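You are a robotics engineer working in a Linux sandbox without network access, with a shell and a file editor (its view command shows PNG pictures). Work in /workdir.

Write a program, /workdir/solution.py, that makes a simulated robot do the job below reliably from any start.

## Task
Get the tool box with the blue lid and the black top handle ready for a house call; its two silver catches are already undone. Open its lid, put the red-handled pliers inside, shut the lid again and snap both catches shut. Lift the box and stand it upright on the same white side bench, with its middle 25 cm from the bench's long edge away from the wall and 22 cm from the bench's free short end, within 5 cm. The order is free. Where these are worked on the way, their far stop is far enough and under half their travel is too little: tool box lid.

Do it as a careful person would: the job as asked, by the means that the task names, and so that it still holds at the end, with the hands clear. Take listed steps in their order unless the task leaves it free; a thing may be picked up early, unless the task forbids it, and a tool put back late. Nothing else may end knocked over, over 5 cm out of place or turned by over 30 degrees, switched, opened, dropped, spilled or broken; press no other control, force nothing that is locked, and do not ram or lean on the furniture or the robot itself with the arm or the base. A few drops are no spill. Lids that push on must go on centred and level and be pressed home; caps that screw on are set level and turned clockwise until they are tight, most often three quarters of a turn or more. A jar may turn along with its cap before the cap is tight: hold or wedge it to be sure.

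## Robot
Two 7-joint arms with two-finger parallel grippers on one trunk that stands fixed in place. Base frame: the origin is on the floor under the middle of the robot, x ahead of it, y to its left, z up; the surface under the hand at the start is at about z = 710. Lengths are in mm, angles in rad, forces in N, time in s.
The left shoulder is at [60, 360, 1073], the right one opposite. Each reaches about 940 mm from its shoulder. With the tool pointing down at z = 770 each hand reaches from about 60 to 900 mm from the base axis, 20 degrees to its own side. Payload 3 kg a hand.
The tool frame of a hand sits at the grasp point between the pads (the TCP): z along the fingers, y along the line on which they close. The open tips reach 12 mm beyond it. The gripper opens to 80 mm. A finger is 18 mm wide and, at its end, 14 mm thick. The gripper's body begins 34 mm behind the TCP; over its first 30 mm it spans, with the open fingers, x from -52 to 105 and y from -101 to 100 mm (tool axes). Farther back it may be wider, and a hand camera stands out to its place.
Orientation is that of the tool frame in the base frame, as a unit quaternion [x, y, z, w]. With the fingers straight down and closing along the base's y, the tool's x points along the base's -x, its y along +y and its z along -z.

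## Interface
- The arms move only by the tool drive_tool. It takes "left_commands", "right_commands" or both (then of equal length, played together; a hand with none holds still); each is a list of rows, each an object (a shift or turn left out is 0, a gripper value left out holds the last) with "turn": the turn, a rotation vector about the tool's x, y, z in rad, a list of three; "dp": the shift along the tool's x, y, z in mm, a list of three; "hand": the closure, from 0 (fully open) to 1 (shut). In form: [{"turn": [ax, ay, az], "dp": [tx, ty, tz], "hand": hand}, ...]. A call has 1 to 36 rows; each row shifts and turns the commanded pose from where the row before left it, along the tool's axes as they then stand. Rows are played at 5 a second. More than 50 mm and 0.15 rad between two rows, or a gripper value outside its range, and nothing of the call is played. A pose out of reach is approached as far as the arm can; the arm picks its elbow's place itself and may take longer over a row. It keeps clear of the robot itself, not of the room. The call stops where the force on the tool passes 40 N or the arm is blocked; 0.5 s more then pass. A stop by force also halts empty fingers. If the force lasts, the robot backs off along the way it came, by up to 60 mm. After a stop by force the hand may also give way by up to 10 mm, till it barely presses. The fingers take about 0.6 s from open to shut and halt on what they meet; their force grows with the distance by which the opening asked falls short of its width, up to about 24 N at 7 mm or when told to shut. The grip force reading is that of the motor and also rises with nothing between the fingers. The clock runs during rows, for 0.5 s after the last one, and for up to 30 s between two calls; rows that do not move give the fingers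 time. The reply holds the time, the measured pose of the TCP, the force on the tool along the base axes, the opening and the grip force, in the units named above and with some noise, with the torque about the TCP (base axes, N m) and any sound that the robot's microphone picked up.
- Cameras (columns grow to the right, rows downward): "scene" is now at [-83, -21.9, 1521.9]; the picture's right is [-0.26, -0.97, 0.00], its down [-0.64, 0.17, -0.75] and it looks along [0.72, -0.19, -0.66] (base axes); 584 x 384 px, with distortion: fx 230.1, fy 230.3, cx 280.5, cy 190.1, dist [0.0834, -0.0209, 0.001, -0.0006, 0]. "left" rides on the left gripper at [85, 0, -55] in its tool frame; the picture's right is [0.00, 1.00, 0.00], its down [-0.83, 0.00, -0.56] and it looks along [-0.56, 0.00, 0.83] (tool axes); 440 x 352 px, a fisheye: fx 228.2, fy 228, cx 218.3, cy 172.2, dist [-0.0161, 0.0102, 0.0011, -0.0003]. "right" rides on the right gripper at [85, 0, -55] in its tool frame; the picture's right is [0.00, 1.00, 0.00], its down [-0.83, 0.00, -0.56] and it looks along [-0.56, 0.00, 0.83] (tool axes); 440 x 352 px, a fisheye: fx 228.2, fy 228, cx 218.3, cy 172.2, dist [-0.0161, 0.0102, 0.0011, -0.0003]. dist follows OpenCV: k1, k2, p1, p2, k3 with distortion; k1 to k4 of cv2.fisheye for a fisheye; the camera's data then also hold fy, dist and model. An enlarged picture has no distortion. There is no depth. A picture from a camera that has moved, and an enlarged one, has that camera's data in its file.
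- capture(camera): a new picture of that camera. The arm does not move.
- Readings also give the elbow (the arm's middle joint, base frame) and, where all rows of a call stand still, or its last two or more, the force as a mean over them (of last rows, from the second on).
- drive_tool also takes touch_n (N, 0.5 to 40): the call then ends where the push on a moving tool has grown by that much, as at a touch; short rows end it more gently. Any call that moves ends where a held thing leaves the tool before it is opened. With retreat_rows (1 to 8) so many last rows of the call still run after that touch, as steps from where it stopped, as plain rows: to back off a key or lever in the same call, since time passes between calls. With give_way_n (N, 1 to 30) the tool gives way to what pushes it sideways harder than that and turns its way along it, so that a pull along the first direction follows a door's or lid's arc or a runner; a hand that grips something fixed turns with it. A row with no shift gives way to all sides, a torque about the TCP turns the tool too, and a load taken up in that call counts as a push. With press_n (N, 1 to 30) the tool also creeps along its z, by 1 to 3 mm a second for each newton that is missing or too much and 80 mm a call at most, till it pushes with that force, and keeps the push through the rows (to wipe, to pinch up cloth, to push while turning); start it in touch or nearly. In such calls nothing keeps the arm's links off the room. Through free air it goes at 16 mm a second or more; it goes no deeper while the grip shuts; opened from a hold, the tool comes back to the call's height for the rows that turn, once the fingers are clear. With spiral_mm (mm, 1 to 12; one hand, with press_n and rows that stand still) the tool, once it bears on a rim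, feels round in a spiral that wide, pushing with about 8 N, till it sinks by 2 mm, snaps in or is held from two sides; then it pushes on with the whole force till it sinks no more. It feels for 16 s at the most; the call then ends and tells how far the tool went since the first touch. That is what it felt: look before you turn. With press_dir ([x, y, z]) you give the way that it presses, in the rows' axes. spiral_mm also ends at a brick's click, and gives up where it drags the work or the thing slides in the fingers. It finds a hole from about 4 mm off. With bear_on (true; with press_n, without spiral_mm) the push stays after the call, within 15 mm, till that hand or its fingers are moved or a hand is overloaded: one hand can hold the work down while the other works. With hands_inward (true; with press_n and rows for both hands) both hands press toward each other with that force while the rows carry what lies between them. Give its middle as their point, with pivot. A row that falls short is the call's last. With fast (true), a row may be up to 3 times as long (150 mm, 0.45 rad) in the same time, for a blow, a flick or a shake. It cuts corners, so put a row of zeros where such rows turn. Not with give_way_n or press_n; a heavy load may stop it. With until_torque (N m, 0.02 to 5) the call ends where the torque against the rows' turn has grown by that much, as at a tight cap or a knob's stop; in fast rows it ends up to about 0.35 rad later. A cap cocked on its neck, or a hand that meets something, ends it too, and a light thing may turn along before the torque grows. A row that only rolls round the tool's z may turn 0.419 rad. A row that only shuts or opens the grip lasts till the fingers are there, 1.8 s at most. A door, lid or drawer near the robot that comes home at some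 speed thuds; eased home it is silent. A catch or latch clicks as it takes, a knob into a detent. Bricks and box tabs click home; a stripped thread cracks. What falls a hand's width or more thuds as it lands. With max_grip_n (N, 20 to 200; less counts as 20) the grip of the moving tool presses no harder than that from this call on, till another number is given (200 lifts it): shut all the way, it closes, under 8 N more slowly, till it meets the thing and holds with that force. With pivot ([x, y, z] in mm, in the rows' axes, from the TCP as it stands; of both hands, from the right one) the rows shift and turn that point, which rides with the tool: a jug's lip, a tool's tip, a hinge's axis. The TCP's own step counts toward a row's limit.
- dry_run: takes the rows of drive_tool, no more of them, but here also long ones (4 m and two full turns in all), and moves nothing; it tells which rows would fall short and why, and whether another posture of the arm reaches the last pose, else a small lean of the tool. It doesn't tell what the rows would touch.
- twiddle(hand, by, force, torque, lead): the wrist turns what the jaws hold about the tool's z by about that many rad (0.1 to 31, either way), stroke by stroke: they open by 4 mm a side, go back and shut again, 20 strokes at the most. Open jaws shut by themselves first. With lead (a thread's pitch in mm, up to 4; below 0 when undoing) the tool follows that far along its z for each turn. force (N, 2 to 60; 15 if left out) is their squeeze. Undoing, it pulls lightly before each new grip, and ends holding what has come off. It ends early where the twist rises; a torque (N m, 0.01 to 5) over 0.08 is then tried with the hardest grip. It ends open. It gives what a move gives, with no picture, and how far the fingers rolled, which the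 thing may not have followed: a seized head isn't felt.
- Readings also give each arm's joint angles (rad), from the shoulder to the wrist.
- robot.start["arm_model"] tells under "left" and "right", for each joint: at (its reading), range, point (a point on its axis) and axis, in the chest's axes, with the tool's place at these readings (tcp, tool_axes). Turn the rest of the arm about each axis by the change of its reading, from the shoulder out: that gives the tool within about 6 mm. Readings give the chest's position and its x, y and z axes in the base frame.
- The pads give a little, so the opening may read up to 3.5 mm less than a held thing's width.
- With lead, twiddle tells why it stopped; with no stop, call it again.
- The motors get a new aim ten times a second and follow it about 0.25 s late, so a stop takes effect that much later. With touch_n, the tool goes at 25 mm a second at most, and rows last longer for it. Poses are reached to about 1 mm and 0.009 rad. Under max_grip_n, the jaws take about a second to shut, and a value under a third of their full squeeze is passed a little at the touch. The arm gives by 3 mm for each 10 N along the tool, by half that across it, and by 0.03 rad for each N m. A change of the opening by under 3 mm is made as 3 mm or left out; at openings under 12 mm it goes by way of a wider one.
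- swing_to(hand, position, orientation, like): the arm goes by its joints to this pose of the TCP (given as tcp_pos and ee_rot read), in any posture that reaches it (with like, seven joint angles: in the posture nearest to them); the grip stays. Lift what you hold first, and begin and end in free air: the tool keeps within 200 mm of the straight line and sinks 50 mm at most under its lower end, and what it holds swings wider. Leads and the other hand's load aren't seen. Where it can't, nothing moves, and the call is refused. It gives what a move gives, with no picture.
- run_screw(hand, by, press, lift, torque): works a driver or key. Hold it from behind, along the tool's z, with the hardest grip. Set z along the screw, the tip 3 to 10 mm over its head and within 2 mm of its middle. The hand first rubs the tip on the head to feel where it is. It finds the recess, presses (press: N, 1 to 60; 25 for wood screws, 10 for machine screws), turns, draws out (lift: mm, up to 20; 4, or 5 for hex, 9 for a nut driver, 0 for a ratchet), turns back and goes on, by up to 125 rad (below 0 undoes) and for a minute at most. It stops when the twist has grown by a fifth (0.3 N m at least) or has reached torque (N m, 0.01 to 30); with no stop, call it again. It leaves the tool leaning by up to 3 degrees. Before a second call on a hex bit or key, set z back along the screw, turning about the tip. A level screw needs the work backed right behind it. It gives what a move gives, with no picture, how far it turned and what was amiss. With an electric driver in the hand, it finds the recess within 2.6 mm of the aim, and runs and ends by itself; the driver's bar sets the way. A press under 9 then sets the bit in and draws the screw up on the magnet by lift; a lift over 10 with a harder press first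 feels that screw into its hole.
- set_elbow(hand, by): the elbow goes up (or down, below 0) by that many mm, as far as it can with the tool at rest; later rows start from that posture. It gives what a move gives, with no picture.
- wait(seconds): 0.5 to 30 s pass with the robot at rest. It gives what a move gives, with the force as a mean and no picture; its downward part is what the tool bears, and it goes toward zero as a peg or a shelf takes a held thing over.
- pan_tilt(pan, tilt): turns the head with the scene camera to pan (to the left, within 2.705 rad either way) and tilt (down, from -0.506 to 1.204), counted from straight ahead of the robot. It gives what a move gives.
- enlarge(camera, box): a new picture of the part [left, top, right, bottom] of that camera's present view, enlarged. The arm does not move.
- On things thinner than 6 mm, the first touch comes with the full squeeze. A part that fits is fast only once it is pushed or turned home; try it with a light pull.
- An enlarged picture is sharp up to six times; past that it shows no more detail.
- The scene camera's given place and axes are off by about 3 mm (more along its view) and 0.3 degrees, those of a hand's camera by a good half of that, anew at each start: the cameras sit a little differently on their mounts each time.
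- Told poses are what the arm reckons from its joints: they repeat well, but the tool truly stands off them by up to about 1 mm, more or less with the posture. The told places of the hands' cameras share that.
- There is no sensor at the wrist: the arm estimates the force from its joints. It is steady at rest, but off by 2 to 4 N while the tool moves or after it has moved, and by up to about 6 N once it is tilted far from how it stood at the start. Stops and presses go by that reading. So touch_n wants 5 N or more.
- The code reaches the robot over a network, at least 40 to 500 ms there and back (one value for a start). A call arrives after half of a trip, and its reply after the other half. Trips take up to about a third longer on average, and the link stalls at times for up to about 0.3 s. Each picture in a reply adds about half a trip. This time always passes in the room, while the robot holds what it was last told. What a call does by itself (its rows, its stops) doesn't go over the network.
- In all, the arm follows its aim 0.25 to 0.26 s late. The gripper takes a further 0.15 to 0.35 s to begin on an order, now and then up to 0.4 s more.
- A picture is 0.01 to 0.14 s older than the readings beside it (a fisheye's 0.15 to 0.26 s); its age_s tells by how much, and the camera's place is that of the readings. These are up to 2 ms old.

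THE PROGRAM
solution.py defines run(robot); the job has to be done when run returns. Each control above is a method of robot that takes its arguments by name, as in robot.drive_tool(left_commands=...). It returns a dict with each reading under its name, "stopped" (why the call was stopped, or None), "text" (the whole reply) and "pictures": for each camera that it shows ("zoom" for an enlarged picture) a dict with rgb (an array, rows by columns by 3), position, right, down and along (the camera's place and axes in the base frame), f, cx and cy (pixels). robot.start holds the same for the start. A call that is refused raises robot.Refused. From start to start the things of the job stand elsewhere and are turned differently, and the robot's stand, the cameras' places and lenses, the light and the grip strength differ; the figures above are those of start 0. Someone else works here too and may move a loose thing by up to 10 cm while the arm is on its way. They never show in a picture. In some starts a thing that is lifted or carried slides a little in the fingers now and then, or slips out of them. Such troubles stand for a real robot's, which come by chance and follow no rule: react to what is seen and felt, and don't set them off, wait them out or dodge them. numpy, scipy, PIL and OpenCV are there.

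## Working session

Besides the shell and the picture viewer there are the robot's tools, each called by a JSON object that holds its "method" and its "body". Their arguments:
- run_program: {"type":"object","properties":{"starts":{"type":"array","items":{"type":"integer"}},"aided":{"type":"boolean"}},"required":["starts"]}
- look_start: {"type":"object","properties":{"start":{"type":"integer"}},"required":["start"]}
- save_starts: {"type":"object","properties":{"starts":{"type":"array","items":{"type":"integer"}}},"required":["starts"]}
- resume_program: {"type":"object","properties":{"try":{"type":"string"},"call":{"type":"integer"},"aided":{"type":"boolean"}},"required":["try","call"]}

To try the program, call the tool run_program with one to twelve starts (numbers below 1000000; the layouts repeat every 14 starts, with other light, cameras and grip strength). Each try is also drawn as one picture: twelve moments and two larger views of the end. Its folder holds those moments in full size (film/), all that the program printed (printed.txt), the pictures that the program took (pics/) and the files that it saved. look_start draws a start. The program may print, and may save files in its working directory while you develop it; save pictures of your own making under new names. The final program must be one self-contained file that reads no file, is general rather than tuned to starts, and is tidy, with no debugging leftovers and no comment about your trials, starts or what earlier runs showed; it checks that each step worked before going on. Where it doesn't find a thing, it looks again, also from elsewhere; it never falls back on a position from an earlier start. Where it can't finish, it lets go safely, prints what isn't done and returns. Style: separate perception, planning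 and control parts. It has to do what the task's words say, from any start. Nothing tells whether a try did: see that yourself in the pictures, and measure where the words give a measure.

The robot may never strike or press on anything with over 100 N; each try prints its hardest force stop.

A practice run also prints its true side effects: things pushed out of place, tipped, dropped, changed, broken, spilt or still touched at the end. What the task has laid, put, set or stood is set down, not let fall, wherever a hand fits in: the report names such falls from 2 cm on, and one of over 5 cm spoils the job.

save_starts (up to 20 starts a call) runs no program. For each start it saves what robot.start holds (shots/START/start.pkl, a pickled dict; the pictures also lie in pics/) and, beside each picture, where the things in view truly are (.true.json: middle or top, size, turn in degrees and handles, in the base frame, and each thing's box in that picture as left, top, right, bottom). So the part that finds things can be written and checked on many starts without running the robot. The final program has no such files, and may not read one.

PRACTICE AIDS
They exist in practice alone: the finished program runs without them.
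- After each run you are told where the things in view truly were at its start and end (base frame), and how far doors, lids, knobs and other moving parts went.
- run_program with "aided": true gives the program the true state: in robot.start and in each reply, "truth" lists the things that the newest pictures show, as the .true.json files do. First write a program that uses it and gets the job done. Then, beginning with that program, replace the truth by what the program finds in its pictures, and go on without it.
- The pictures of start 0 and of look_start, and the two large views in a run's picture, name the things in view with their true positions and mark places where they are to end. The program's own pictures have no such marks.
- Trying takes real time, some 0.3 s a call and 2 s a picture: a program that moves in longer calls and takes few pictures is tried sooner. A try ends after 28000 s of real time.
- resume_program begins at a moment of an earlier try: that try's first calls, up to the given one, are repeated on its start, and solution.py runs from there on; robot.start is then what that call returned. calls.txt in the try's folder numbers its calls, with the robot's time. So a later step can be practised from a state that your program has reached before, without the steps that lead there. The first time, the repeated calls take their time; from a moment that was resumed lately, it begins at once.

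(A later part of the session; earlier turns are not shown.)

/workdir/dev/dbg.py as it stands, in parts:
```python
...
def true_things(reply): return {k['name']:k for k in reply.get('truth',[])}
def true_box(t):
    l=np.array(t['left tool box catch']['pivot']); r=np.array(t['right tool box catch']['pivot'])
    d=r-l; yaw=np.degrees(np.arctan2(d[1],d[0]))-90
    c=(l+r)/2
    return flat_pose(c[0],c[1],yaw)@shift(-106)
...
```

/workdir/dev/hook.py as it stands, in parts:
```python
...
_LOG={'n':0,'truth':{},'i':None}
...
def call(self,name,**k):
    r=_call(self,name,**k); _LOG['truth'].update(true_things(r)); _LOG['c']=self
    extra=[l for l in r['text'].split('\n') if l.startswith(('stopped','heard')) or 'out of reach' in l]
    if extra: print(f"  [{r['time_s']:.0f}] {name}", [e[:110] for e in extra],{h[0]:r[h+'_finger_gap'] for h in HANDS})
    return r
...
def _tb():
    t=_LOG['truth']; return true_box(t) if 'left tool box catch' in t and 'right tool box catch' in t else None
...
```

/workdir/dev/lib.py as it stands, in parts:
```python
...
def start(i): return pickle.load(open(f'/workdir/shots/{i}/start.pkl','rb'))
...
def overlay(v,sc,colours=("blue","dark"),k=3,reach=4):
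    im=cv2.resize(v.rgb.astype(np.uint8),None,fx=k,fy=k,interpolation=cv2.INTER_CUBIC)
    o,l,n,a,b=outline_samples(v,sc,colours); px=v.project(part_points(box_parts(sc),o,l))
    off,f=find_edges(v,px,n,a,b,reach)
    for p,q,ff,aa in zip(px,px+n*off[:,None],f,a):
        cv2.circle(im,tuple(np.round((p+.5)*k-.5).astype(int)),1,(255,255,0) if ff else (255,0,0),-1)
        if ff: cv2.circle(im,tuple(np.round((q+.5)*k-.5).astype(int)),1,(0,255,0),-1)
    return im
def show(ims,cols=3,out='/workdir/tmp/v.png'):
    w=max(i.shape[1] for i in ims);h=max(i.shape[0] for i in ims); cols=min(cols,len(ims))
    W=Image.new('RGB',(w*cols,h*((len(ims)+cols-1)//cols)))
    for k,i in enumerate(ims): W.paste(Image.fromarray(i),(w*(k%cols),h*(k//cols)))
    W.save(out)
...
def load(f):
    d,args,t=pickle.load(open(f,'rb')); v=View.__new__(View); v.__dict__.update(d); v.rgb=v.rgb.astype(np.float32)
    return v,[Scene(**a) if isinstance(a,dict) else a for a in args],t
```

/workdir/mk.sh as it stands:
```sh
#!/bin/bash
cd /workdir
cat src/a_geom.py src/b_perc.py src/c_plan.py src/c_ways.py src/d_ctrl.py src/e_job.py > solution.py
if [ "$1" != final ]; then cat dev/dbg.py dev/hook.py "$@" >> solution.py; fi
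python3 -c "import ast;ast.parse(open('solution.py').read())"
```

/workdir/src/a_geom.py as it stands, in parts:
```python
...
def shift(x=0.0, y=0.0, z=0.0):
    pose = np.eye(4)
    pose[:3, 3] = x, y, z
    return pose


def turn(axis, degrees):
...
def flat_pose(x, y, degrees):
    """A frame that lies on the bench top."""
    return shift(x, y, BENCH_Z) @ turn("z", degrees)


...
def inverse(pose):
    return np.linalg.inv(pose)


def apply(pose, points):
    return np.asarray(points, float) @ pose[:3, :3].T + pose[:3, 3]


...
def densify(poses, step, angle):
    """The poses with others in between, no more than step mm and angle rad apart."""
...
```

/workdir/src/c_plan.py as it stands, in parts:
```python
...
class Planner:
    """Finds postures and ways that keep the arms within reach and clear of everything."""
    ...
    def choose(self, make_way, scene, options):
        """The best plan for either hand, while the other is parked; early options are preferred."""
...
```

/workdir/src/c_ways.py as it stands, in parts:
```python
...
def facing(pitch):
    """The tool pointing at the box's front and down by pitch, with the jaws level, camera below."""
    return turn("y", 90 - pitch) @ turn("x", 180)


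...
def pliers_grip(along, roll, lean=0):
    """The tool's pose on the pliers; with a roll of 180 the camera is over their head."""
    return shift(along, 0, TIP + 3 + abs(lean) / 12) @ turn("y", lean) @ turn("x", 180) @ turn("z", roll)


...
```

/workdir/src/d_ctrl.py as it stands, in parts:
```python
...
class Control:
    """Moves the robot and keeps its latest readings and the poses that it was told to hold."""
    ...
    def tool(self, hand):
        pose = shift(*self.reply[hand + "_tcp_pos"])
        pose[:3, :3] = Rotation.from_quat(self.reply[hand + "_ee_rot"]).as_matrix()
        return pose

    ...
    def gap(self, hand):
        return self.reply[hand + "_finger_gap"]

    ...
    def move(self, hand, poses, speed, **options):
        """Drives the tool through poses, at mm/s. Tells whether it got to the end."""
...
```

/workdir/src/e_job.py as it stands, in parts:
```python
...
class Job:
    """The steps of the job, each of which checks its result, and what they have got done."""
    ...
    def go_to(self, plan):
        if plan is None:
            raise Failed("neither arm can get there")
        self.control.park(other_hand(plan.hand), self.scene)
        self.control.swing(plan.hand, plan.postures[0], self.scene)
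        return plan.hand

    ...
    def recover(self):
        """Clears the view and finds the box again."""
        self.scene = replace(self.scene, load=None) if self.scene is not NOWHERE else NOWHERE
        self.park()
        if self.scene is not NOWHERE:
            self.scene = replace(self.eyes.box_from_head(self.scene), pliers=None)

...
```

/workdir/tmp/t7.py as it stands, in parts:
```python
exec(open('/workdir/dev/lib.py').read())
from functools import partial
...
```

{"method": "run_program", "body": {"starts": [1], "aided": true}}

```text
start 1: the program ran to its end; ended at 351 s after 157 calls; force stops 0; side effects: field box was dragged, not carried; picture: runs/022_start1/film.png
truly, at the start (base frame, mm): tool box lid middle [823.0, 73.0, 874.0], turned to -0.0 degrees (shut 0.0, open 105.0); pliers middle [463.0, -81.0, 718.0], turned 52.0 degrees; tool box middle [822.0, 73.0, 771.0], turned -45.0 degrees; left tool box catch middle [653.0, 62.0, 796.0], turned to 90.0 degrees (shut 0.0, open 90.0); right tool box catch middle [811.0, -96.0, 796.0], turned to 90.0 degrees (shut 0.0, open 90.0); white side bench top [530.0, -177.0, 710.0], turned -135.0 degrees
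truly, at the end (base frame, mm): tool box lid middle [800.0, 86.0, 874.0], turned to -0.0 degrees (shut 0.0, open 105.0); pliers middle [463.0, -81.0, 718.0], turned 52.0 degrees; tool box middle [799.0, 85.0, 771.0], turned -43.0 degrees; left tool box catch middle [631.0, 70.0, 796.0], turned to 90.0 degrees (shut 0.0, open 90.0); right tool box catch middle [793.0, -84.0, 796.0], turned to 90.0 degrees (shut 0.0, open 90.0); white side bench top [530.0, -177.0, 710.0], turned -135.0 degrees
truly, parts that move: tool box lid turns from 0 (shut) to 105 (open) degrees: -0 at the start, -0 to -0 on the way, -0 at the end; left tool box catch turns from 0 (shut) to 90 (open) degrees: 90 at the start, 90 to 90 on the way, 90 at the end; right tool box catch turns from 0 (shut) to 90 (open) degrees: 90 at the start, 90 to 90 on the way, 90 at the end
in row 7 (left hand): the held thing left the tool; the commanded pose is now the measured one'] {'l': 59.8, 'r': 80.0}
Could not open the lid: stopped in row 7 (left hand): the held thing left the tool; the commanded pose is now the measured one
 #17 scene box 0.78 dz 3.2 lid 0.0 prior -1.1,3.7,-0.0deg fit -2.5,1.1,0.1deg true lid -0.0
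 #19 scene pliers [np.float64(0.04), np.float64(0.07), np.float64(0.53), np.float64(0.97)] -1.8,2.4,-0.6deg
[184] plan left 1.0 [(25, 30), 180, 150]
 #20 left box 0.79 dz 4.0 lid 0.0 prior -2.5,1.1,0.1deg fit 1.1,-4.8,0.4deg true lid -0.0
  gap 70.0 gf 21.3
  [216] drive_tool ['stopped in row 9 (left hand): the held thing left the tool; the commanded pose is now the measured one'] {'l': 48.0, 'r': 80.0}
  [221] drive_tool ['stopped in row 19 (left hand): the force on the tool changed by as much as was asked; the commanded pose now l'] {'l': 0.0, 'r': 80.0}
Could not open the lid: stopped in row 9 (left hand): the held thing left the tool; the commanded pose is now the measured one
 #22 scene box 0.78 dz 3.2 lid 0.0 prior -4.3,3.1,0.1deg fit -2.8,0.9,0.1deg true lid -0.0
 #24 scene pliers [np.float64(0.04), np.float64(0.07), np.float64(0.48), np.float64(0.97)] -1.8,2.4,-0.7deg
[242] plan left 0.9 [(25, 30), 180, 150]
 #25 left box 0.79 dz 3.9 lid 0.0 prior -2.8,0.9,0.1deg fit 0.5,-4.8,0.4deg true lid -0.0
  gap 70.0 gf 20.9
  [272] drive_tool ['stopped in row 7 (left hand): the held thing left the tool; the commanded pose is now the measured one'] {'l': 30.8, 'r': 80.0}
Could not open the lid: stopped in row 7 (left hand): the held thing left the tool; the commanded pose is now the measured one
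 #27 scene box 0.77 dz 3.3 lid 0.0 prior -3.7,2.9,-0.0deg fit -3.3,1.4,-0.0deg true lid -0.0
 #29 scene pliers [np.float64(0.04), np.float64(0.07), np.float64(0.53), np.float64(0.96)] -1.8,2.5,-0.7deg
[297] plan left 0.9 [(25, 30), 180, 150]
 #30 left box 0.78 dz 3.9 lid 0.0 prior -3.3,1.4,-0.0deg fit 0.2,-3.9,0.3deg true lid -0.0
  gap 70.0 gf 20.8
  [330] drive_tool ['stopped in row 6 (left hand): the held thing left the tool; the commanded pose is now the measured one'] {'l': 59.8, 'r': 80.0}
Could not open the lid: stopped in row 6 (left hand): the held thing left the tool; the commanded pose is now the measured one
 #32 scene box 0.78 dz 3.4 lid 0.0 prior -0.2,2.2,0.1deg fit -2.6,1.1,0.2deg true lid -0.0
Not done: open the lid, put the pliers in, shut the lid, snap the left catch, snap the right catch, carry the box to its place
```

```bash
cd /workdir && head -30 runs/022_start1/printed.txt; ls runs/022_start1 runs/022_start1/pics | head -70
```

```text
 #2 scene box 0.77 dz 3.5 lid 0.0 prior -3.2,3.2,0.2deg fit -2.6,0.8,0.2deg true lid -0.0
 #4 scene pliers [np.float64(0.04), np.float64(0.05), np.float64(0.52), np.float64(0.97)] -1.8,2.5,-0.7deg
[13] plan left 1.2 [(25, 30), 180, 150]
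 #5 left box 0.79 dz 3.9 lid 0.0 prior -2.6,0.8,0.2deg fit 0.9,-4.8,0.4deg true lid -0.0
  gap 70.0 gf 20.8
  [47] drive_tool ['stopped in row 8 (left hand): the held thing left the tool; the commanded pose is now the measured one'] {'l': 54.5, 'r': 80.0}
Could not open the lid: stopped in row 8 (left hand): the held thing left the tool; the commanded pose is now the measured one
 #7 scene box 0.77 dz 3.5 lid 0.0 prior -0.1,3.1,0.1deg fit -2.4,0.9,0.1deg true lid -0.0
 #9 scene pliers [np.float64(0.04), np.float64(0.05), np.float64(0.53), np.float64(0.96)] -1.8,2.4,-0.6deg
[71] plan left 1.1 [(25, 30), 180, 150]
 #10 left box 0.77 dz 4.0 lid 0.0 prior -2.4,0.9,0.1deg fit 0.5,-4.6,0.4deg true lid -0.0
  gap 70.0 gf 21.3
  [104] drive_tool ['stopped in row 7 (left hand): the held thing left the tool; the commanded pose is now the measured one'] {'l': 0.0, 'r': 80.0}
Could not open the lid: stopped in row 7 (left hand): the held thing left the tool; the commanded pose is now the measured one
 #12 scene box 0.78 dz 3.3 lid 0.0 prior -1.2,2.4,0.2deg fit -2.9,1.3,0.0deg true lid -0.0
 #14 scene pliers [np.float64(0.04), np.float64(0.07), np.float64(0.48), np.float64(0.97)] -1.8,2.4,-0.6deg
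[126] plan left 1.0 [(25, 30), 180, 150]
 #15 left box 0.78 dz 4.0 lid 0.0 prior -2.9,1.3,0.0deg fit 0.4,-4.7,0.2deg true lid -0.0
  gap 70.0 gf 21.1
  [159] drive_tool ['stopped in row 7 (left hand): the held thing left the tool; the commanded pose is now the measured one'] {'l': 59.8, 'r': 80.0}
Could not open the lid: stopped in row 7 (left hand): the held thing left the tool; the commanded pose is now the measured one
 #17 scene box 0.78 dz 3.2 lid 0.0 prior -1.1,3.7,-0.0deg fit -2.5,1.1,0.1deg true lid -0.0
 #19 scene pliers [np.float64(0.04), np.float64(0.07), np.float64(0.53), np.float64(0.97)] -1.8,2.4,-0.6deg
[184] plan left 1.0 [(25, 30), 180, 150]
 #20 left box 0.79 dz 4.0 lid 0.0 prior -2.5,1.1,0.1deg fit 1.1,-4.8,0.4deg true lid -0.0
  gap 70.0 gf 21.3
  [216] drive_tool ['stopped in row 9 (left hand): the held thing left the tool; the commanded pose is now the measured one'] {'l': 48.0, 'r': 80.0}
  [221] drive_tool ['stopped in row 19 (left hand): the force on the tool changed by as much as was asked; the commanded pose now l'] {'l': 0.0, 'r': 80.0}
Could not open the lid: stopped in row 9 (left hand): the held thing left the tool; the commanded pose is now the measured one
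 #22 scene box 0.78 dz 3.2 lid 0.0 prior -4.3,3.1,0.1deg fit -2.8,0.9,0.1deg true lid -0.0
runs/022_start1:
02_box.pkl
04_pliers.pkl
05_box.pkl
07_box.pkl
09_pliers.pkl
10_box.pkl
12_box.pkl
14_pliers.pkl
15_box.pkl
17_box.pkl
19_pliers.pkl
20_box.pkl
22_box.pkl
24_pliers.pkl
25_box.pkl
27_box.pkl
29_pliers.pkl
30_box.pkl
32_box.pkl
calls.txt
film
film.png
pics
printed.txt
solution.py

runs/022_start1/pics:
000_left.json
000_left.png
000_right.json
000_right.png
000_scene.json
000_scene.png
006_scene.json
006_scene.png
007_zoom.json
007_zoom.png
011_scene.json
011_scene.png
012_zoom.json
012_zoom.png
020_left.json
020_left.png
039_scene.json
039_scene.png
040_zoom.json
040_zoom.png
043_scene.json
043_scene.png
044_zoom.json
044_zoom.png
052_left.json
052_left.png
071_scene.json
071_scene.png
072_zoom.json
072_zoom.png
075_scene.json
075_scene.png
076_zoom.json
076_zoom.png
084_left.json
084_left.png
101_scene.json
101_scene.png
102_zoom.json
102_zoom.png
105_scene.json
105_scene.png
```

View /workdir/runs/022_start1/film.png

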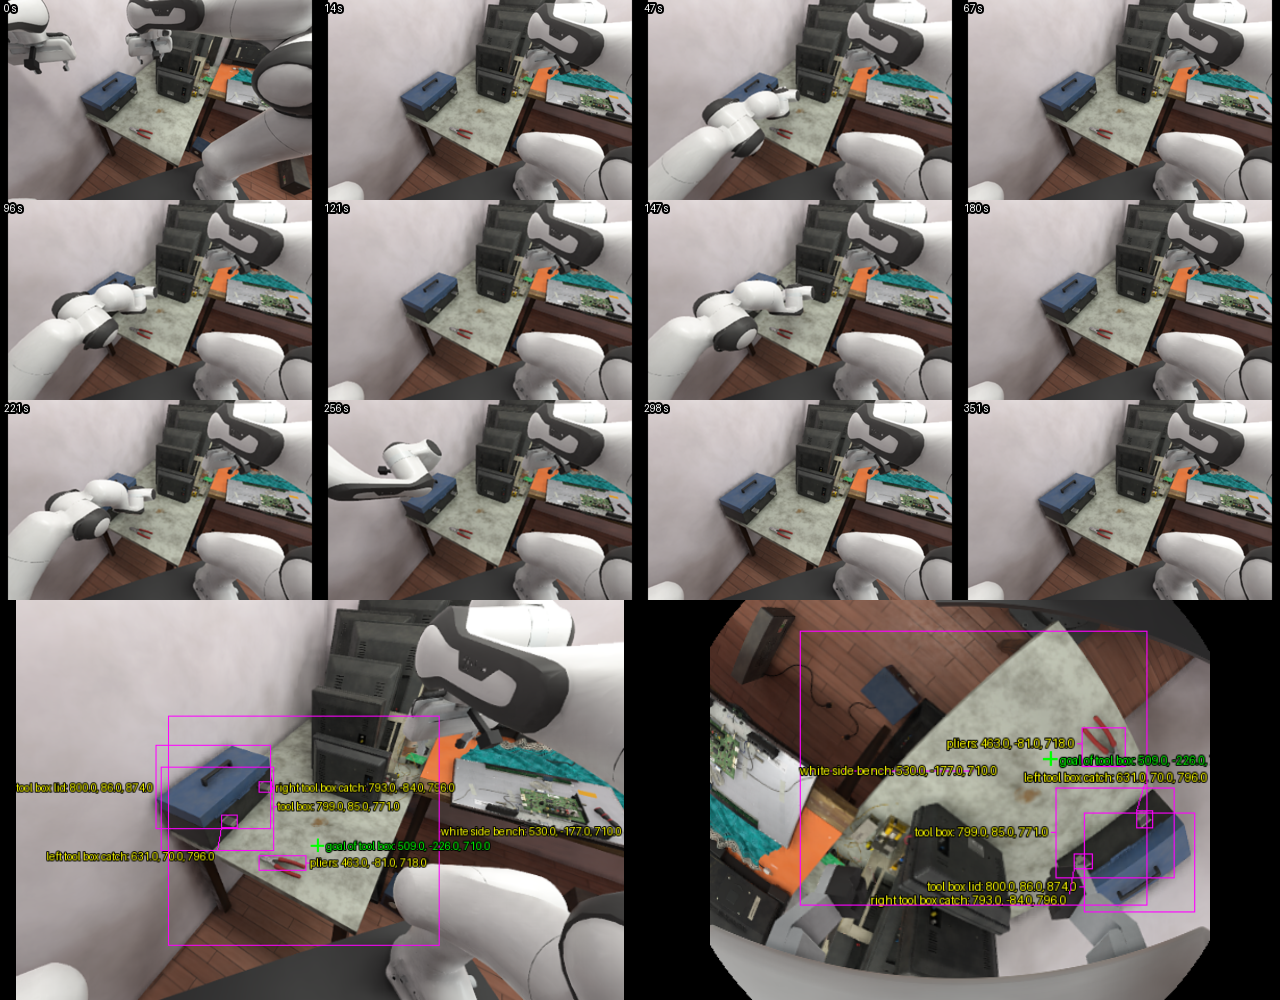

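```bash
cd /workdir && cat > tmp/ov2.py <<'E'
exec(open('/workdir/dev/lib.py').read())
ims=[]
for f in sys.argv[2:]:
    v,args,t=load(f); sc=args[0]
    sc=replace(sc,box=true_box(t),lid=t['tool box lid']['now'],catches=(t['left tool box catch']['now'],t['right tool box catch']['now']))
    im=overlay(v,sc,("blue","dark","silver"),k=int(sys.argv[1]),reach=6)
    if getattr(v,'camera','')!='scene' and v.axes[1][2]>0: im=im[::-1,::-1]
    ims.append(np.ascontiguousarray(im))
show(ims,2)
E
python3 tmp/ov2.py 2 runs/022_start1/02_box.pkl runs/022_start1/05_box.pkl
```

```text
(no output)
```

View /workdir/tmp/v.png

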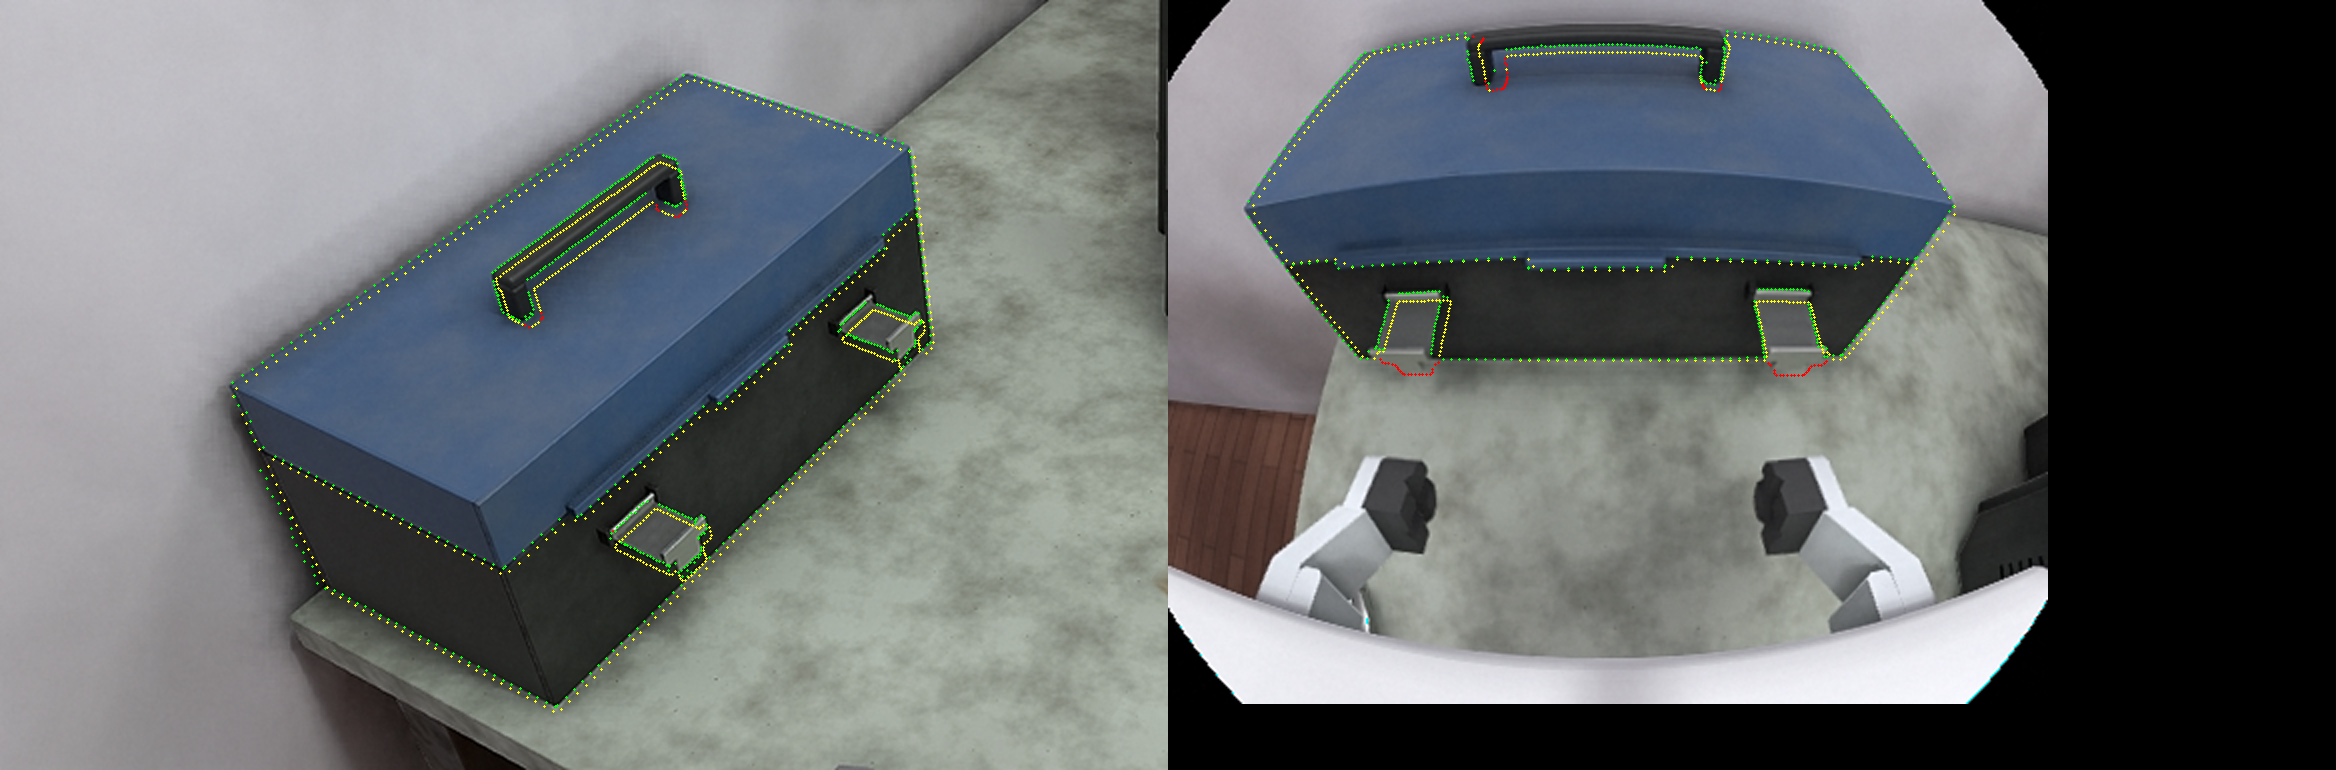

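```bash
cd /workdir && cat > dev/truth.py <<'E'

# ---- dev: estimates replaced by the truth
_fb=fit_box
def fit_box(v,sc,*a):
    r=_fb(v,sc,*a); t=_LOG['truth']; B=_tb()
    seen={k['name'] for k in _LOG['c'].reply.get('truth',[])}
    if not {'left tool box catch','right tool box catch'}<=seen:
        _LOG['c'].call('capture',camera='scene'); B=_tb()
    lid=t['tool box lid']['now']
    return replace(sc,box=B,lid=lid if lid>1 else 0)
_fc=fit_catch
def fit_catch(v,sc,side):
    _fc(v,sc,side); return _LOG['truth'][('left','right')[side>0]+' tool box catch']['now']
E
cat > dev/x6.py <<'E'
_survey=Job.survey
def survey(self):
    _survey(self); B=self.scene.box
    way=[(B@shift(160,0,70)@facing(40),self.scene),(B@shift(120,0,70)@facing(40),self.scene)]
    h=self.go_to(self.planner.choose(lambda s,o:way,self.scene,[(0,)]))
    self.control.move(h,[B@shift(55,0,70)@facing(40),B@shift(160,0,70)@facing(40)],40)
    self.recover()
Job.survey=survey
E
./mk.sh dev/truth.py dev/x6.py
```

```text
(no output)
```

{"method": "run_program", "body": {"starts": [2], "aided": true}}

```text
start 2: the program ran to its end; ended at 290 s after 161 calls; force stops 0; side effects: none; picture: runs/023_start2/film.png
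truly, at the start (base frame, mm): tool box lid middle [699.0, 102.0, 874.0], turned to -0.0 degrees (shut 0.0, open 105.0); pliers middle [390.0, -222.0, 718.0], turned 75.0 degrees; tool box middle [698.0, 102.0, 771.0], turned -45.0 degrees; left tool box catch middle [529.0, 92.0, 796.0], turned to 90.0 degrees (shut 0.0, open 90.0); right tool box catch middle [687.0, -67.0, 796.0], turned to 90.0 degrees (shut 0.0, open 90.0); white side bench top [566.0, -71.0, 710.0], turned -135.0 degrees
truly, at the end (base frame, mm): tool box lid middle [822.0, 225.0, 926.0], turned to 105.0 degrees (shut 0.0, open 105.0); pliers middle [572.0, 9.0, 718.0], turned 139.0 degrees; tool box middle [700.0, 103.0, 771.0], turned -45.0 degrees; left tool box catch middle [531.0, 93.0, 796.0], turned to 90.0 degrees (shut 0.0, open 90.0); right tool box catch middle [689.0, -66.0, 796.0], turned to 90.0 degrees (shut 0.0, open 90.0); white side bench top [566.0, -71.0, 710.0], turned -135.0 degrees
truly, parts that move: tool box lid turns from 0 (shut) to 105 (open) degrees: -0 at the start, -0 to 105 on the way, 105 at the end; left tool box catch turns from 0 (shut) to 90 (open) degrees: 90 at the start, 90 to 90 on the way, 90 at the end; right tool box catch turns from 0 (shut) to 90 (open) degrees: 90 at the start, 90 to 90 on the way, 90 at the end

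 #19 scene pliers [np.float64(0.06), np.float64(0.08), np.float64(0.44), np.float64(0.6)] -91.8,-66.9,2.2deg
[123] plan right 1.9 [25, 38, 180]
 #20 right pliers [np.float64(0.04), np.float64(0.05), np.float64(0.12), np.float64(0.68)] 76.4,9.8,172.4deg
Could not put the pliers in: neither arm can get there
 #22 scene box 0.90 dz 0.3 lid 105.0 prior -2.5,12.5,5.0deg fit -5.2,-2.6,0.5deg true lid 105.0
 #24 scene pliers [np.float64(0.08), np.float64(0.08), np.float64(0.4), np.float64(0.45)] none
 #26 scene pliers [np.float64(0.08), np.float64(0.09), np.float64(0.4), np.float64(0.62)] -81.7,-49.9,2.2deg
[158] plan left 0.6 [25, 38, 180]
 #27 left pliers [np.float64(0.04), np.float64(0.07), np.float64(0.09), np.float64(0.48)] none
Could not put the pliers in: the pliers are not where they were
 #29 scene box 0.87 dz 0.3 lid 105.0 prior 0.9,14.3,5.0deg fit -5.1,-2.6,0.5deg true lid 105.0
 #31 scene pliers [np.float64(0.08), np.float64(0.08), np.float64(0.42), np.float64(0.44)] none
 #33 scene pliers [np.float64(0.08), np.float64(0.08), np.float64(0.39), np.float64(0.6)] -82.1,-50.5,2.4deg
[190] plan left 0.7 [25, 38, 180]
 #34 left pliers [np.float64(0.04), np.float64(0.05), np.float64(0.17), np.float64(0.68)] -13.9,11.1,-1.2deg
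Could not put the pliers in: neither arm can get there
 #36 scene box 0.85 dz 0.4 lid 105.0 prior -2.6,12.3,5.0deg fit -5.0,-2.5,0.5deg true lid 105.0
 #38 scene pliers [np.float64(0.05), np.float64(0.07), np.float64(0.41), np.float64(0.42)] none
 #40 scene pliers [np.float64(0.06), np.float64(0.08), np.float64(0.44), np.float64(0.61)] -83.2,-51.7,2.5deg
[227] plan left 0.7 [25, 38, 180]
 #41 left pliers [np.float64(0.03), np.float64(0.04), np.float64(0.07), np.float64(0.71)] -4.8,5.2,1.3deg
Could not put the pliers in: neither arm can get there
 #43 scene box 0.88 dz 0.2 lid 105.0 prior -4.0,13.2,5.0deg fit -5.0,-2.6,0.5deg true lid 105.0
 #45 scene pliers [np.float64(0.08), np.float64(0.09), np.float64(0.41), np.float64(0.44)] none
 #47 scene pliers [np.float64(0.08), np.float64(0.09), np.float64(0.37), np.float64(0.6)] -82.2,-51.0,2.4deg
[263] plan left 0.7 [25, 38, 180]
 #48 left pliers [np.float64(0.03), np.float64(0.04), np.float64(0.16), np.float64(0.49)] none
Could not put the pliers in: the pliers are not where they were
 #50 scene box 0.88 dz 0.3 lid 105.0 prior -4.4,13.9,5.0deg fit -5.1,-2.5,0.5deg true lid 105.0
Not done: put the pliers in, shut the lid, snap the left catch, snap the right catch, carry the box to its place
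```

```bash
cd /workdir && head -30 runs/023_start2/printed.txt | sed 's/np.float64//g'
```

```text
 #2 scene box 0.67 dz 2.3 lid 0.0 prior -3.4,0.2,0.2deg fit -4.4,-2.6,0.5deg true lid -0.0
Could not find the tool box: neither arm can get there
 #4 scene box 0.65 dz 2.3 lid 0.0 prior -4.9,-1.8,-0.0deg fit -4.3,-2.6,0.5deg true lid -0.0
 #6 scene pliers [(0.05), (0.06), (0.56), (0.93)] 0.1,3.9,0.1deg
[14] plan left 0.5 [(55, 80), 180, 150]
 #7 left box 0.88 dz 0.7 lid 0.0 prior 0.0,-0.0,-0.0deg fit -0.4,-2.2,-0.1deg true lid -0.0
  [32] drive_tool ['stopped in row 10 (left hand): the force on the tool changed by as much as was asked; the commanded pose now l'] {'l': 79.9, 'r': 79.9}
Could not open the lid: stopped in row 10 (left hand): the force on the tool changed by as much as was asked; the commanded pose now lies on the row's line, as far along as the tool got
 #9 scene box 0.67 dz 2.3 lid 0.0 prior -3.4,0.1,-0.0deg fit -4.4,-2.5,0.5deg true lid -0.0
 #11 scene pliers [(0.06), (0.08), (0.56), (0.92)] -0.2,3.8,0.0deg
[46] plan left 0.5 [(55, 80), 180, 150]
 #12 left box 0.87 dz 0.7 lid 0.0 prior 0.0,-0.0,-0.0deg fit -0.5,-2.1,-0.1deg true lid -0.0
  gap 69.8 gf 34.9
 #13 left box 0.95 dz 0.0 lid 104.1 prior 2.1,0.7,-0.4deg fit -4.7,-1.0,-0.2deg true lid 105.0
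[77] plan left 1.5 [0, 180, 'none']
 #14 left pliers [(0.06), (0.07), (0.4), (0.85)] 2.0,-2.5,1.5deg
  gap 52.9 gf 35.3
 #15 held 0.5292155114535478 (array([ 0.9, -1.1, -0.2]), array([-0. ,  2.7, -1.5])) true tilt 1
  [108] drive_tool ['heard: thud', 'stopped in row 23 (left hand): the held thing left the tool; the commanded pose is now the measured one'] {'l': 0.0, 'r': 79.9}
Could not put the pliers in: stopped in row 23 (left hand): the held thing left the tool; the commanded pose is now the measured one
 #17 scene box 0.89 dz 0.3 lid 105.0 prior -2.6,13.1,5.2deg fit -5.2,-2.6,0.5deg true lid 105.0
 #19 scene pliers [(0.06), (0.08), (0.44), (0.6)] -91.8,-66.9,2.2deg
[123] plan right 1.9 [25, 38, 180]
 #20 right pliers [(0.04), (0.05), (0.12), (0.68)] 76.4,9.8,172.4deg
Could not put the pliers in: neither arm can get there
 #22 scene box 0.90 dz 0.3 lid 105.0 prior -2.5,12.5,5.0deg fit -5.2,-2.6,0.5deg true lid 105.0
 #24 scene pliers [(0.08), (0.08), (0.4), (0.45)] none
 #26 scene pliers [(0.08), (0.09), (0.4), (0.62)] -81.7,-49.9,2.2deg
[158] plan left 0.6 [25, 38, 180]
 #27 left pliers [(0.04), (0.07), (0.09), (0.48)] none
```

View /workdir/runs/023_start2/film.png

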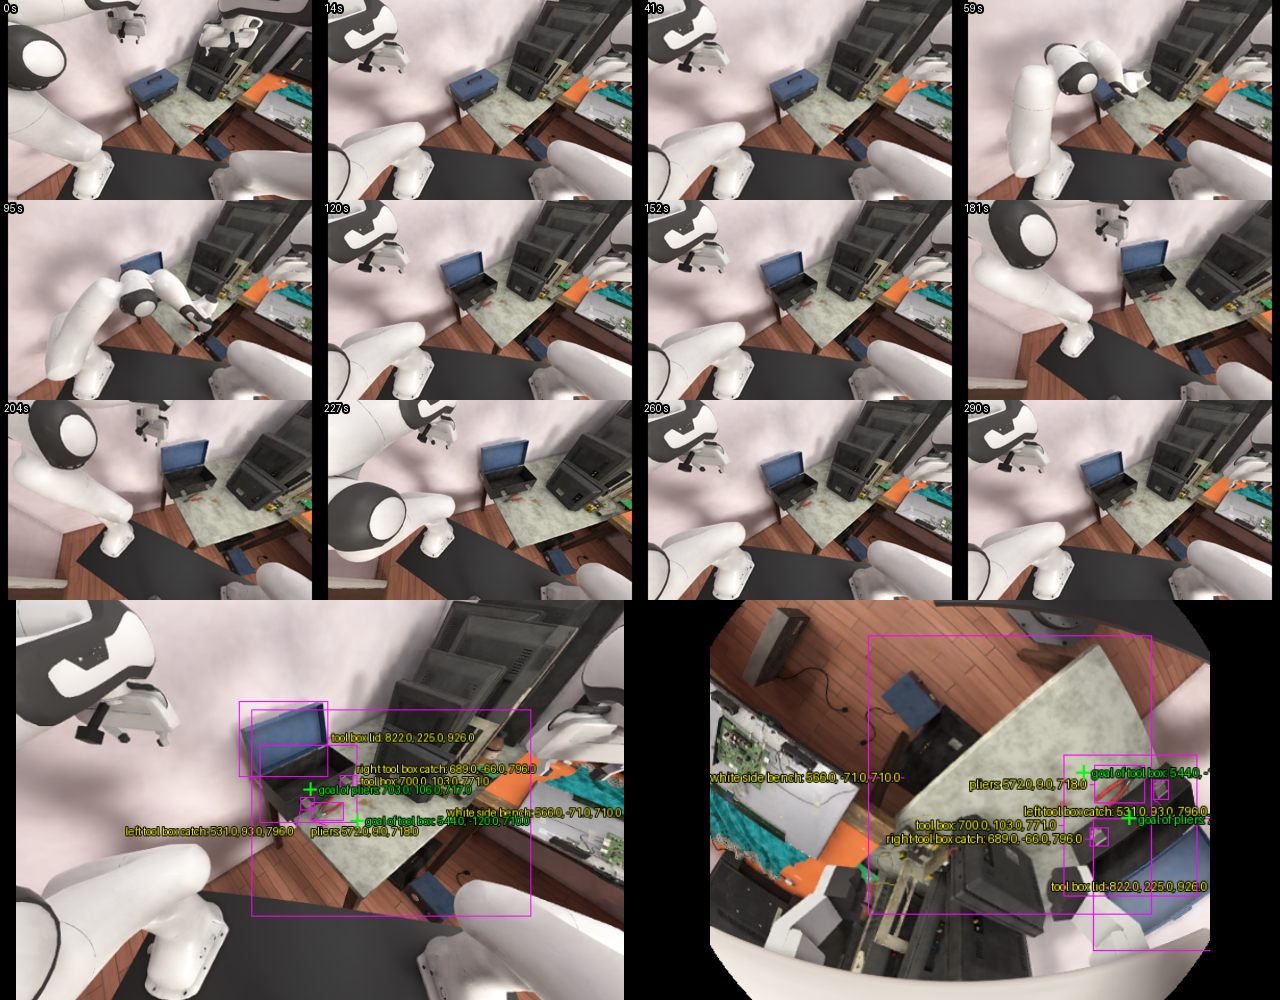

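```bash
cd /workdir && cat > tmp/ov3.py <<'E'
exec(open('/workdir/dev/lib.py').read())
ims=[]
for f in sys.argv[3:]:
    v,args,t=load(f); k=float(sys.argv[2])
    im=cv2.resize(v.rgb.clip(0,255).astype(np.uint8),None,fx=k,fy=k,interpolation=cv2.INTER_CUBIC)
    print(f,t.get('pliers'))
    ims.append(im)
show(ims,int(sys.argv[1]))
E
R=runs/023_start2; python3 tmp/ov3.py 3 1.3 $R/14_pliers.pkl $R/15_held.pkl $R/19_pliers.pkl $R/20_pliers.pkl $R/34_pliers.pkl $R/41_pliers.pkl
```

```text
runs/023_start2/14_pliers.pkl {'name': 'pliers', 'centre': [390.0, -222.0, 718.0], 'size': [173.0, 40.0, 16.0], 'yaw': 75.0, 'tilt': 1, 'foot_top_z': [708.0, 727.0], 'handles': [[373.0, -259.0, 717.0]]}
runs/023_start2/15_held.pkl {'name': 'pliers', 'centre': [389.0, -222.0, 866.0], 'size': [173.0, 40.0, 16.0], 'yaw': 75.0, 'tilt': 1, 'foot_top_z': [857.0, 875.0], 'handles': [[372.0, -259.0, 866.0]]}
runs/023_start2/19_pliers.pkl {'name': 'pliers', 'centre': [572.0, 9.0, 718.0], 'size': [173.0, 40.0, 16.0], 'yaw': 139.0, 'tilt': 179, 'foot_top_z': [708.0, 727.0], 'handles': [[607.0, -12.0, 717.0]]}
runs/023_start2/20_pliers.pkl {'name': 'pliers', 'centre': [572.0, 9.0, 718.0], 'size': [173.0, 40.0, 16.0], 'yaw': 139.0, 'tilt': 179, 'foot_top_z': [708.0, 727.0], 'handles': [[607.0, -12.0, 717.0]]}
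runs/023_start2/34_pliers.pkl {'name': 'pliers', 'centre': [572.0, 9.0, 718.0], 'size': [173.0, 40.0, 16.0], 'yaw': 139.0, 'tilt': 179, 'foot_top_z': [708.0, 727.0], 'handles': [[607.0, -12.0, 717.0]]}
runs/023_start2/41_pliers.pkl {'name': 'pliers', 'centre': [572.0, 9.0, 718.0], 'size': [173.0, 40.0, 16.0], 'yaw': 139.0, 'tilt': 179, 'foot_top_z': [708.0, 727.0], 'handles': [[607.0, -12.0, 717.0]]}
```

View /workdir/tmp/v.png

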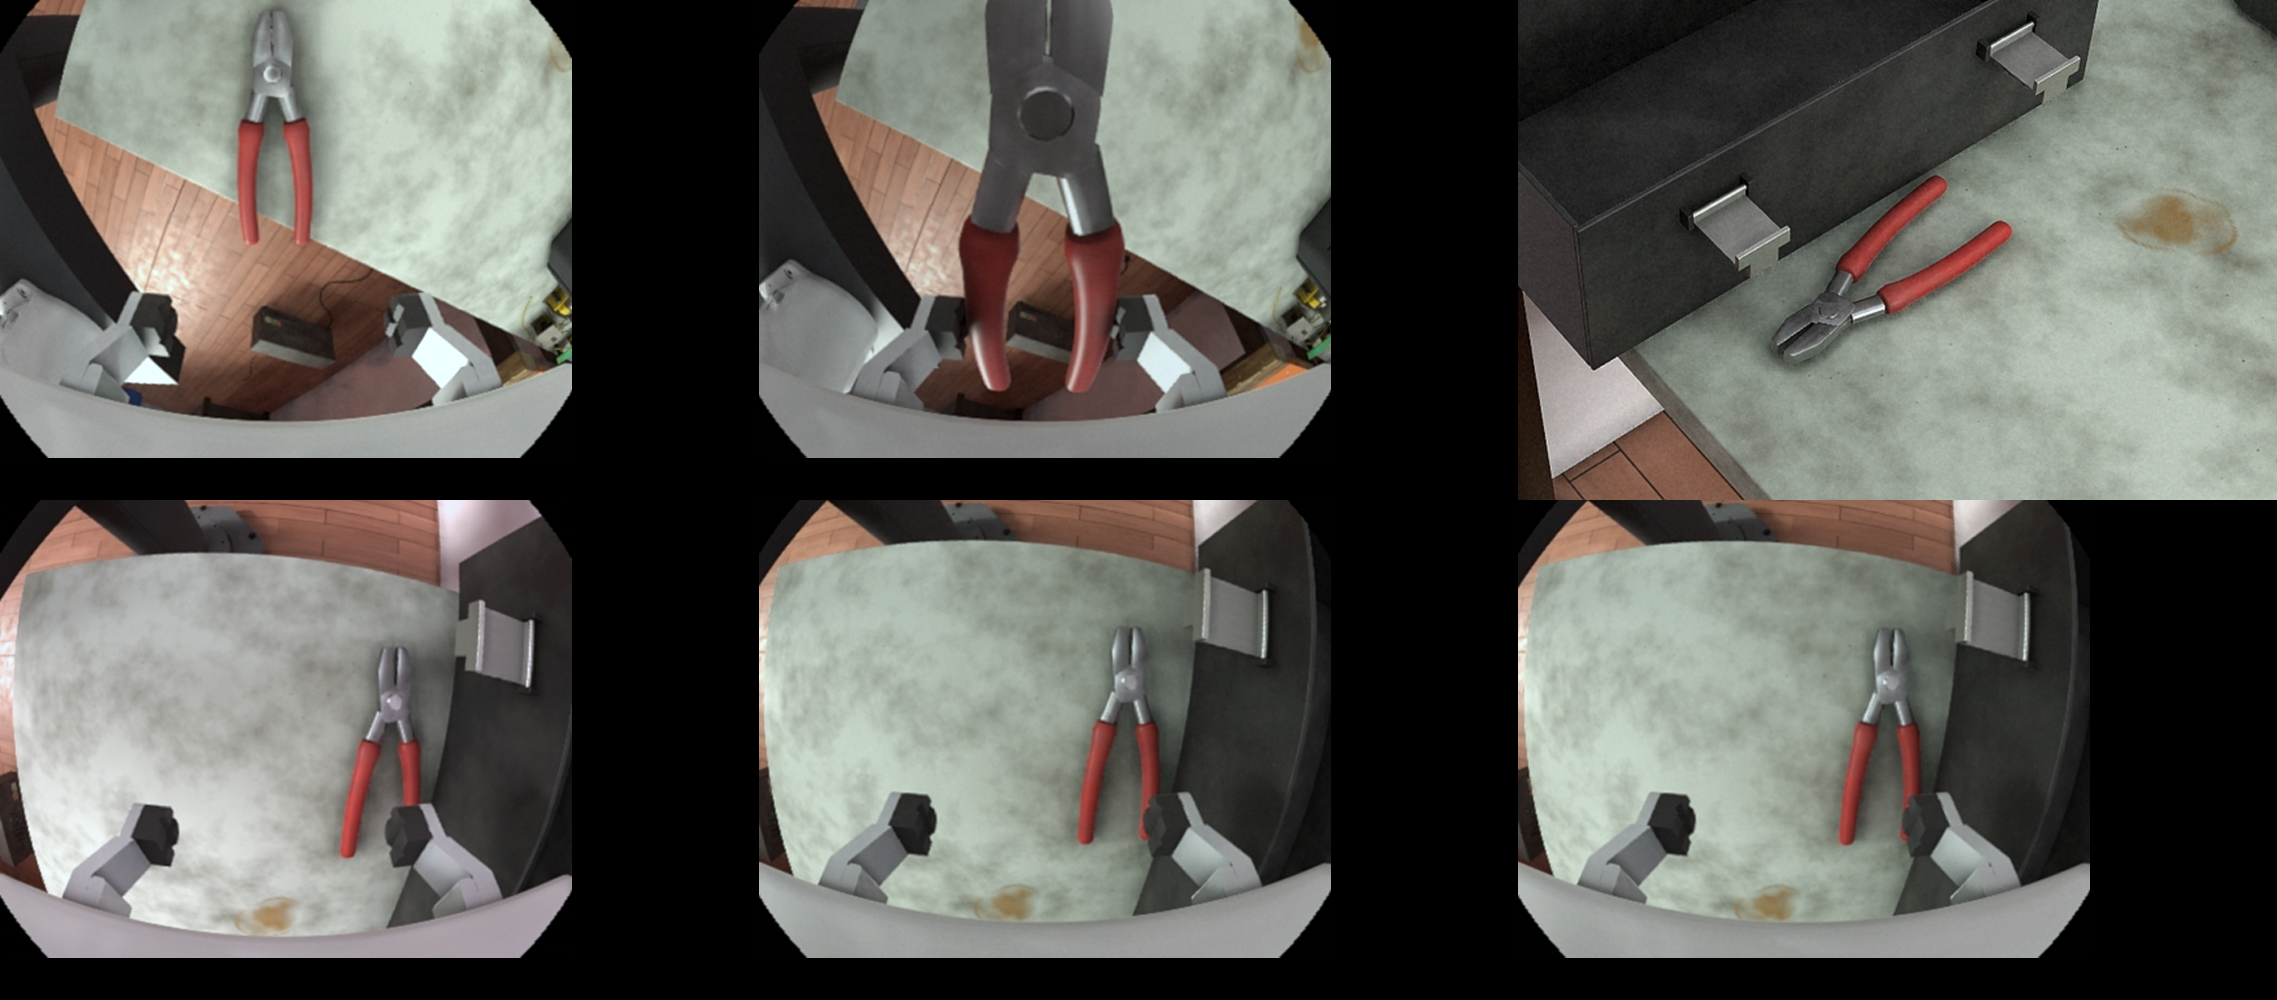

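```bash
cd /workdir && sed -n 62,85p runs/023_start2/calls.txt; cat > dev/x7.py <<'E'
def run(robot):
    P=Planner(pickle.load(open('/workdir/shots/2/start.pkl','rb'))); c=Control(robot,P); h='left'
    def rep(tag):
        c.call('capture',camera=h); p=true_things(c.reply).get('pliers')
        print(tag,c.reply['time_s'],c.gap(h),p and (apply(inverse(c.tool(h)),p['centre']),p['tilt']))
    rep('start')
    for i in range(3): c.call('wait',seconds=10); rep('wait')
    T=c.tool(h)
    for k in range(12):
        ok=c.move(h,[shift(*np.array([150,150,0])*((k+1)%2))@T],65); rep('move')
        if not ok: break
E
./mk.sh dev/x7.py
```

```text
62 115.8 s swing_to
63 118.3 s swing_to
64 119.4 s pan_tilt
65 120.4 s wait
66 120.5 s capture
67 120.6 s enlarge
68 121.9 s pan_tilt
69 123.0 s wait
70 123.0 s capture
71 123.1 s enlarge
72 139.2 s swing_to
73 141.1 s swing_to
74 142.1 s wait
75 142.2 s capture
76 147.5 s swing_to
77 150.1 s swing_to
78 151.2 s pan_tilt
79 152.2 s wait
80 152.3 s capture
81 152.4 s enlarge
82 153.7 s pan_tilt
83 154.8 s wait
84 154.8 s capture
85 154.9 s enlarge
```

```bash
cd /workdir && sed -n 42,62p runs/023_start2/calls.txt
```

```text
42 62.8 s drive_tool
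43 70.6 s drive_tool
44 71.7 s drive_tool
45 73.7 s drive_tool
46 75.6 s drive_tool
47 76.7 s wait
48 76.8 s capture
49 88.0 s swing_to
50 90.5 s swing_to
51 91.5 s wait
52 91.6 s capture
53 94.7 s drive_tool
54 97.0 s drive_tool
55 99.1 s drive_tool
56 102.0 s drive_tool
57 103.1 s wait
58 103.1 s capture
59 108.4 s drive_tool
60 110.3 s drive_tool
61 113.3 s drive_tool
62 115.8 s swing_to
```

{"method": "resume_program", "body": {"try": "023_start2", "call": 58, "aided": true}}

```text
start 2: the program ran to its end; ended at 183 s after 31 calls; force stops 0; side effects: pliers is still touched; pliers/arm is still touched; picture: runs/024_start2/film.png
truly, at the start (base frame, mm): tool box lid middle [699.0, 102.0, 874.0], turned to -0.0 degrees (shut 0.0, open 105.0); pliers middle [390.0, -222.0, 718.0], turned 75.0 degrees; tool box middle [698.0, 102.0, 771.0], turned -45.0 degrees; left tool box catch middle [529.0, 92.0, 796.0], turned to 90.0 degrees (shut 0.0, open 90.0); right tool box catch middle [687.0, -67.0, 796.0], turned to 90.0 degrees (shut 0.0, open 90.0); white side bench top [566.0, -71.0, 710.0], turned -135.0 degrees
truly, at the end (base frame, mm): tool box lid middle [822.0, 225.0, 926.0], turned to 105.0 degrees (shut 0.0, open 105.0); pliers middle [388.0, -225.0, 854.0], turned 76.0 degrees; tool box middle [700.0, 103.0, 771.0], turned -45.0 degrees; left tool box catch middle [531.0, 93.0, 796.0], turned to 90.0 degrees (shut 0.0, open 90.0); right tool box catch middle [689.0, -66.0, 796.0], turned to 90.0 degrees (shut 0.0, open 90.0); white side bench top [566.0, -71.0, 710.0], turned -135.0 degrees; cut red lead middle [685.0, -459.0, 838.0]; portable television middle [795.0, -324.0, 835.0], turned -135.0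 degrees
truly, parts that move: tool box lid turns from 0 (shut) to 105 (open) degrees: -0 at the start, -0 to 105 on the way, 105 at the end; left tool box catch turns from 0 (shut) to 90 (open) degrees: 90 at the start, 90 to 90 on the way, 90 at the end; right tool box catch turns from 0 (shut) to 90 (open) degrees: 90 at the start, 90 to 90 on the way, 90 at the end
start 103.1 52.9 (array([22.4,  8.6,  9.5]), 1)
wait 113.8 52.9 (array([22.4,  8.6,  9.5]), 0)
wait 124.4 52.9 (array([22.4,  8.6,  9.5]), 0)
wait 135.1 52.9 (array([22.4,  8.6, 10.5]), 1)
move 139.1 52.9 (array([22.6,  8.5, 10. ]), 1)
move 143.1 52.9 (array([22.8,  8.8, 12.6]), 5)
move 147.2 52.9 (array([22.2,  8.4, 12.4]), 6)
move 151.2 52.9 (array([22.7,  8.8, 12.9]), 6)
move 155.2 52.9 (array([22.2,  8.8, 13.1]), 6)
move 159.2 52.9 (array([22.1,  7.6, 12.8]), 7)
move 163.2 52.9 (array([21.9,  8.4, 16.1]), 13)
move 167.3 52.7 (array([22.1,  7.8, 16.5]), 13)
move 171.3 52.7 (array([21.8,  8.5, 17.1]), 14)
move 175.3 52.7 (array([21.7,  8.1, 17. ]), 14)
move 179.3 52.7 (array([20.1,  8.1, 20.7]), 20)
move 183.3 52.7 (array([19.2,  8.2, 20.3]), 20)
```

```bash
cd /workdir && cat > dev/x7.py <<'E'
def run(robot):
    P=Planner(pickle.load(open('/workdir/shots/2/start.pkl','rb'))); c=Control(robot,P); h='left'
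    def rep(tag):
        c.call('capture',camera=h); p=true_things(c.reply).get('pliers')
        print(tag,c.reply['time_s'],c.gap(h),p and (apply(inverse(c.tool(h)),p['centre']),p['tilt'],apply(inverse(B),p['centre'])))
    B=flat_pose(703,106,-135)
    rep('start')
    T=c.tool(h); end=B@shift(0,0,148)@turn('z',180)@pliers_grip(24,180)
    for pose in densify([T,end],50,1)[1:]:
        ok=c.move(h,[pose],65); rep('move')
        if not ok: break
E
./mk.sh dev/x7.py
```

```text
(no output)
```

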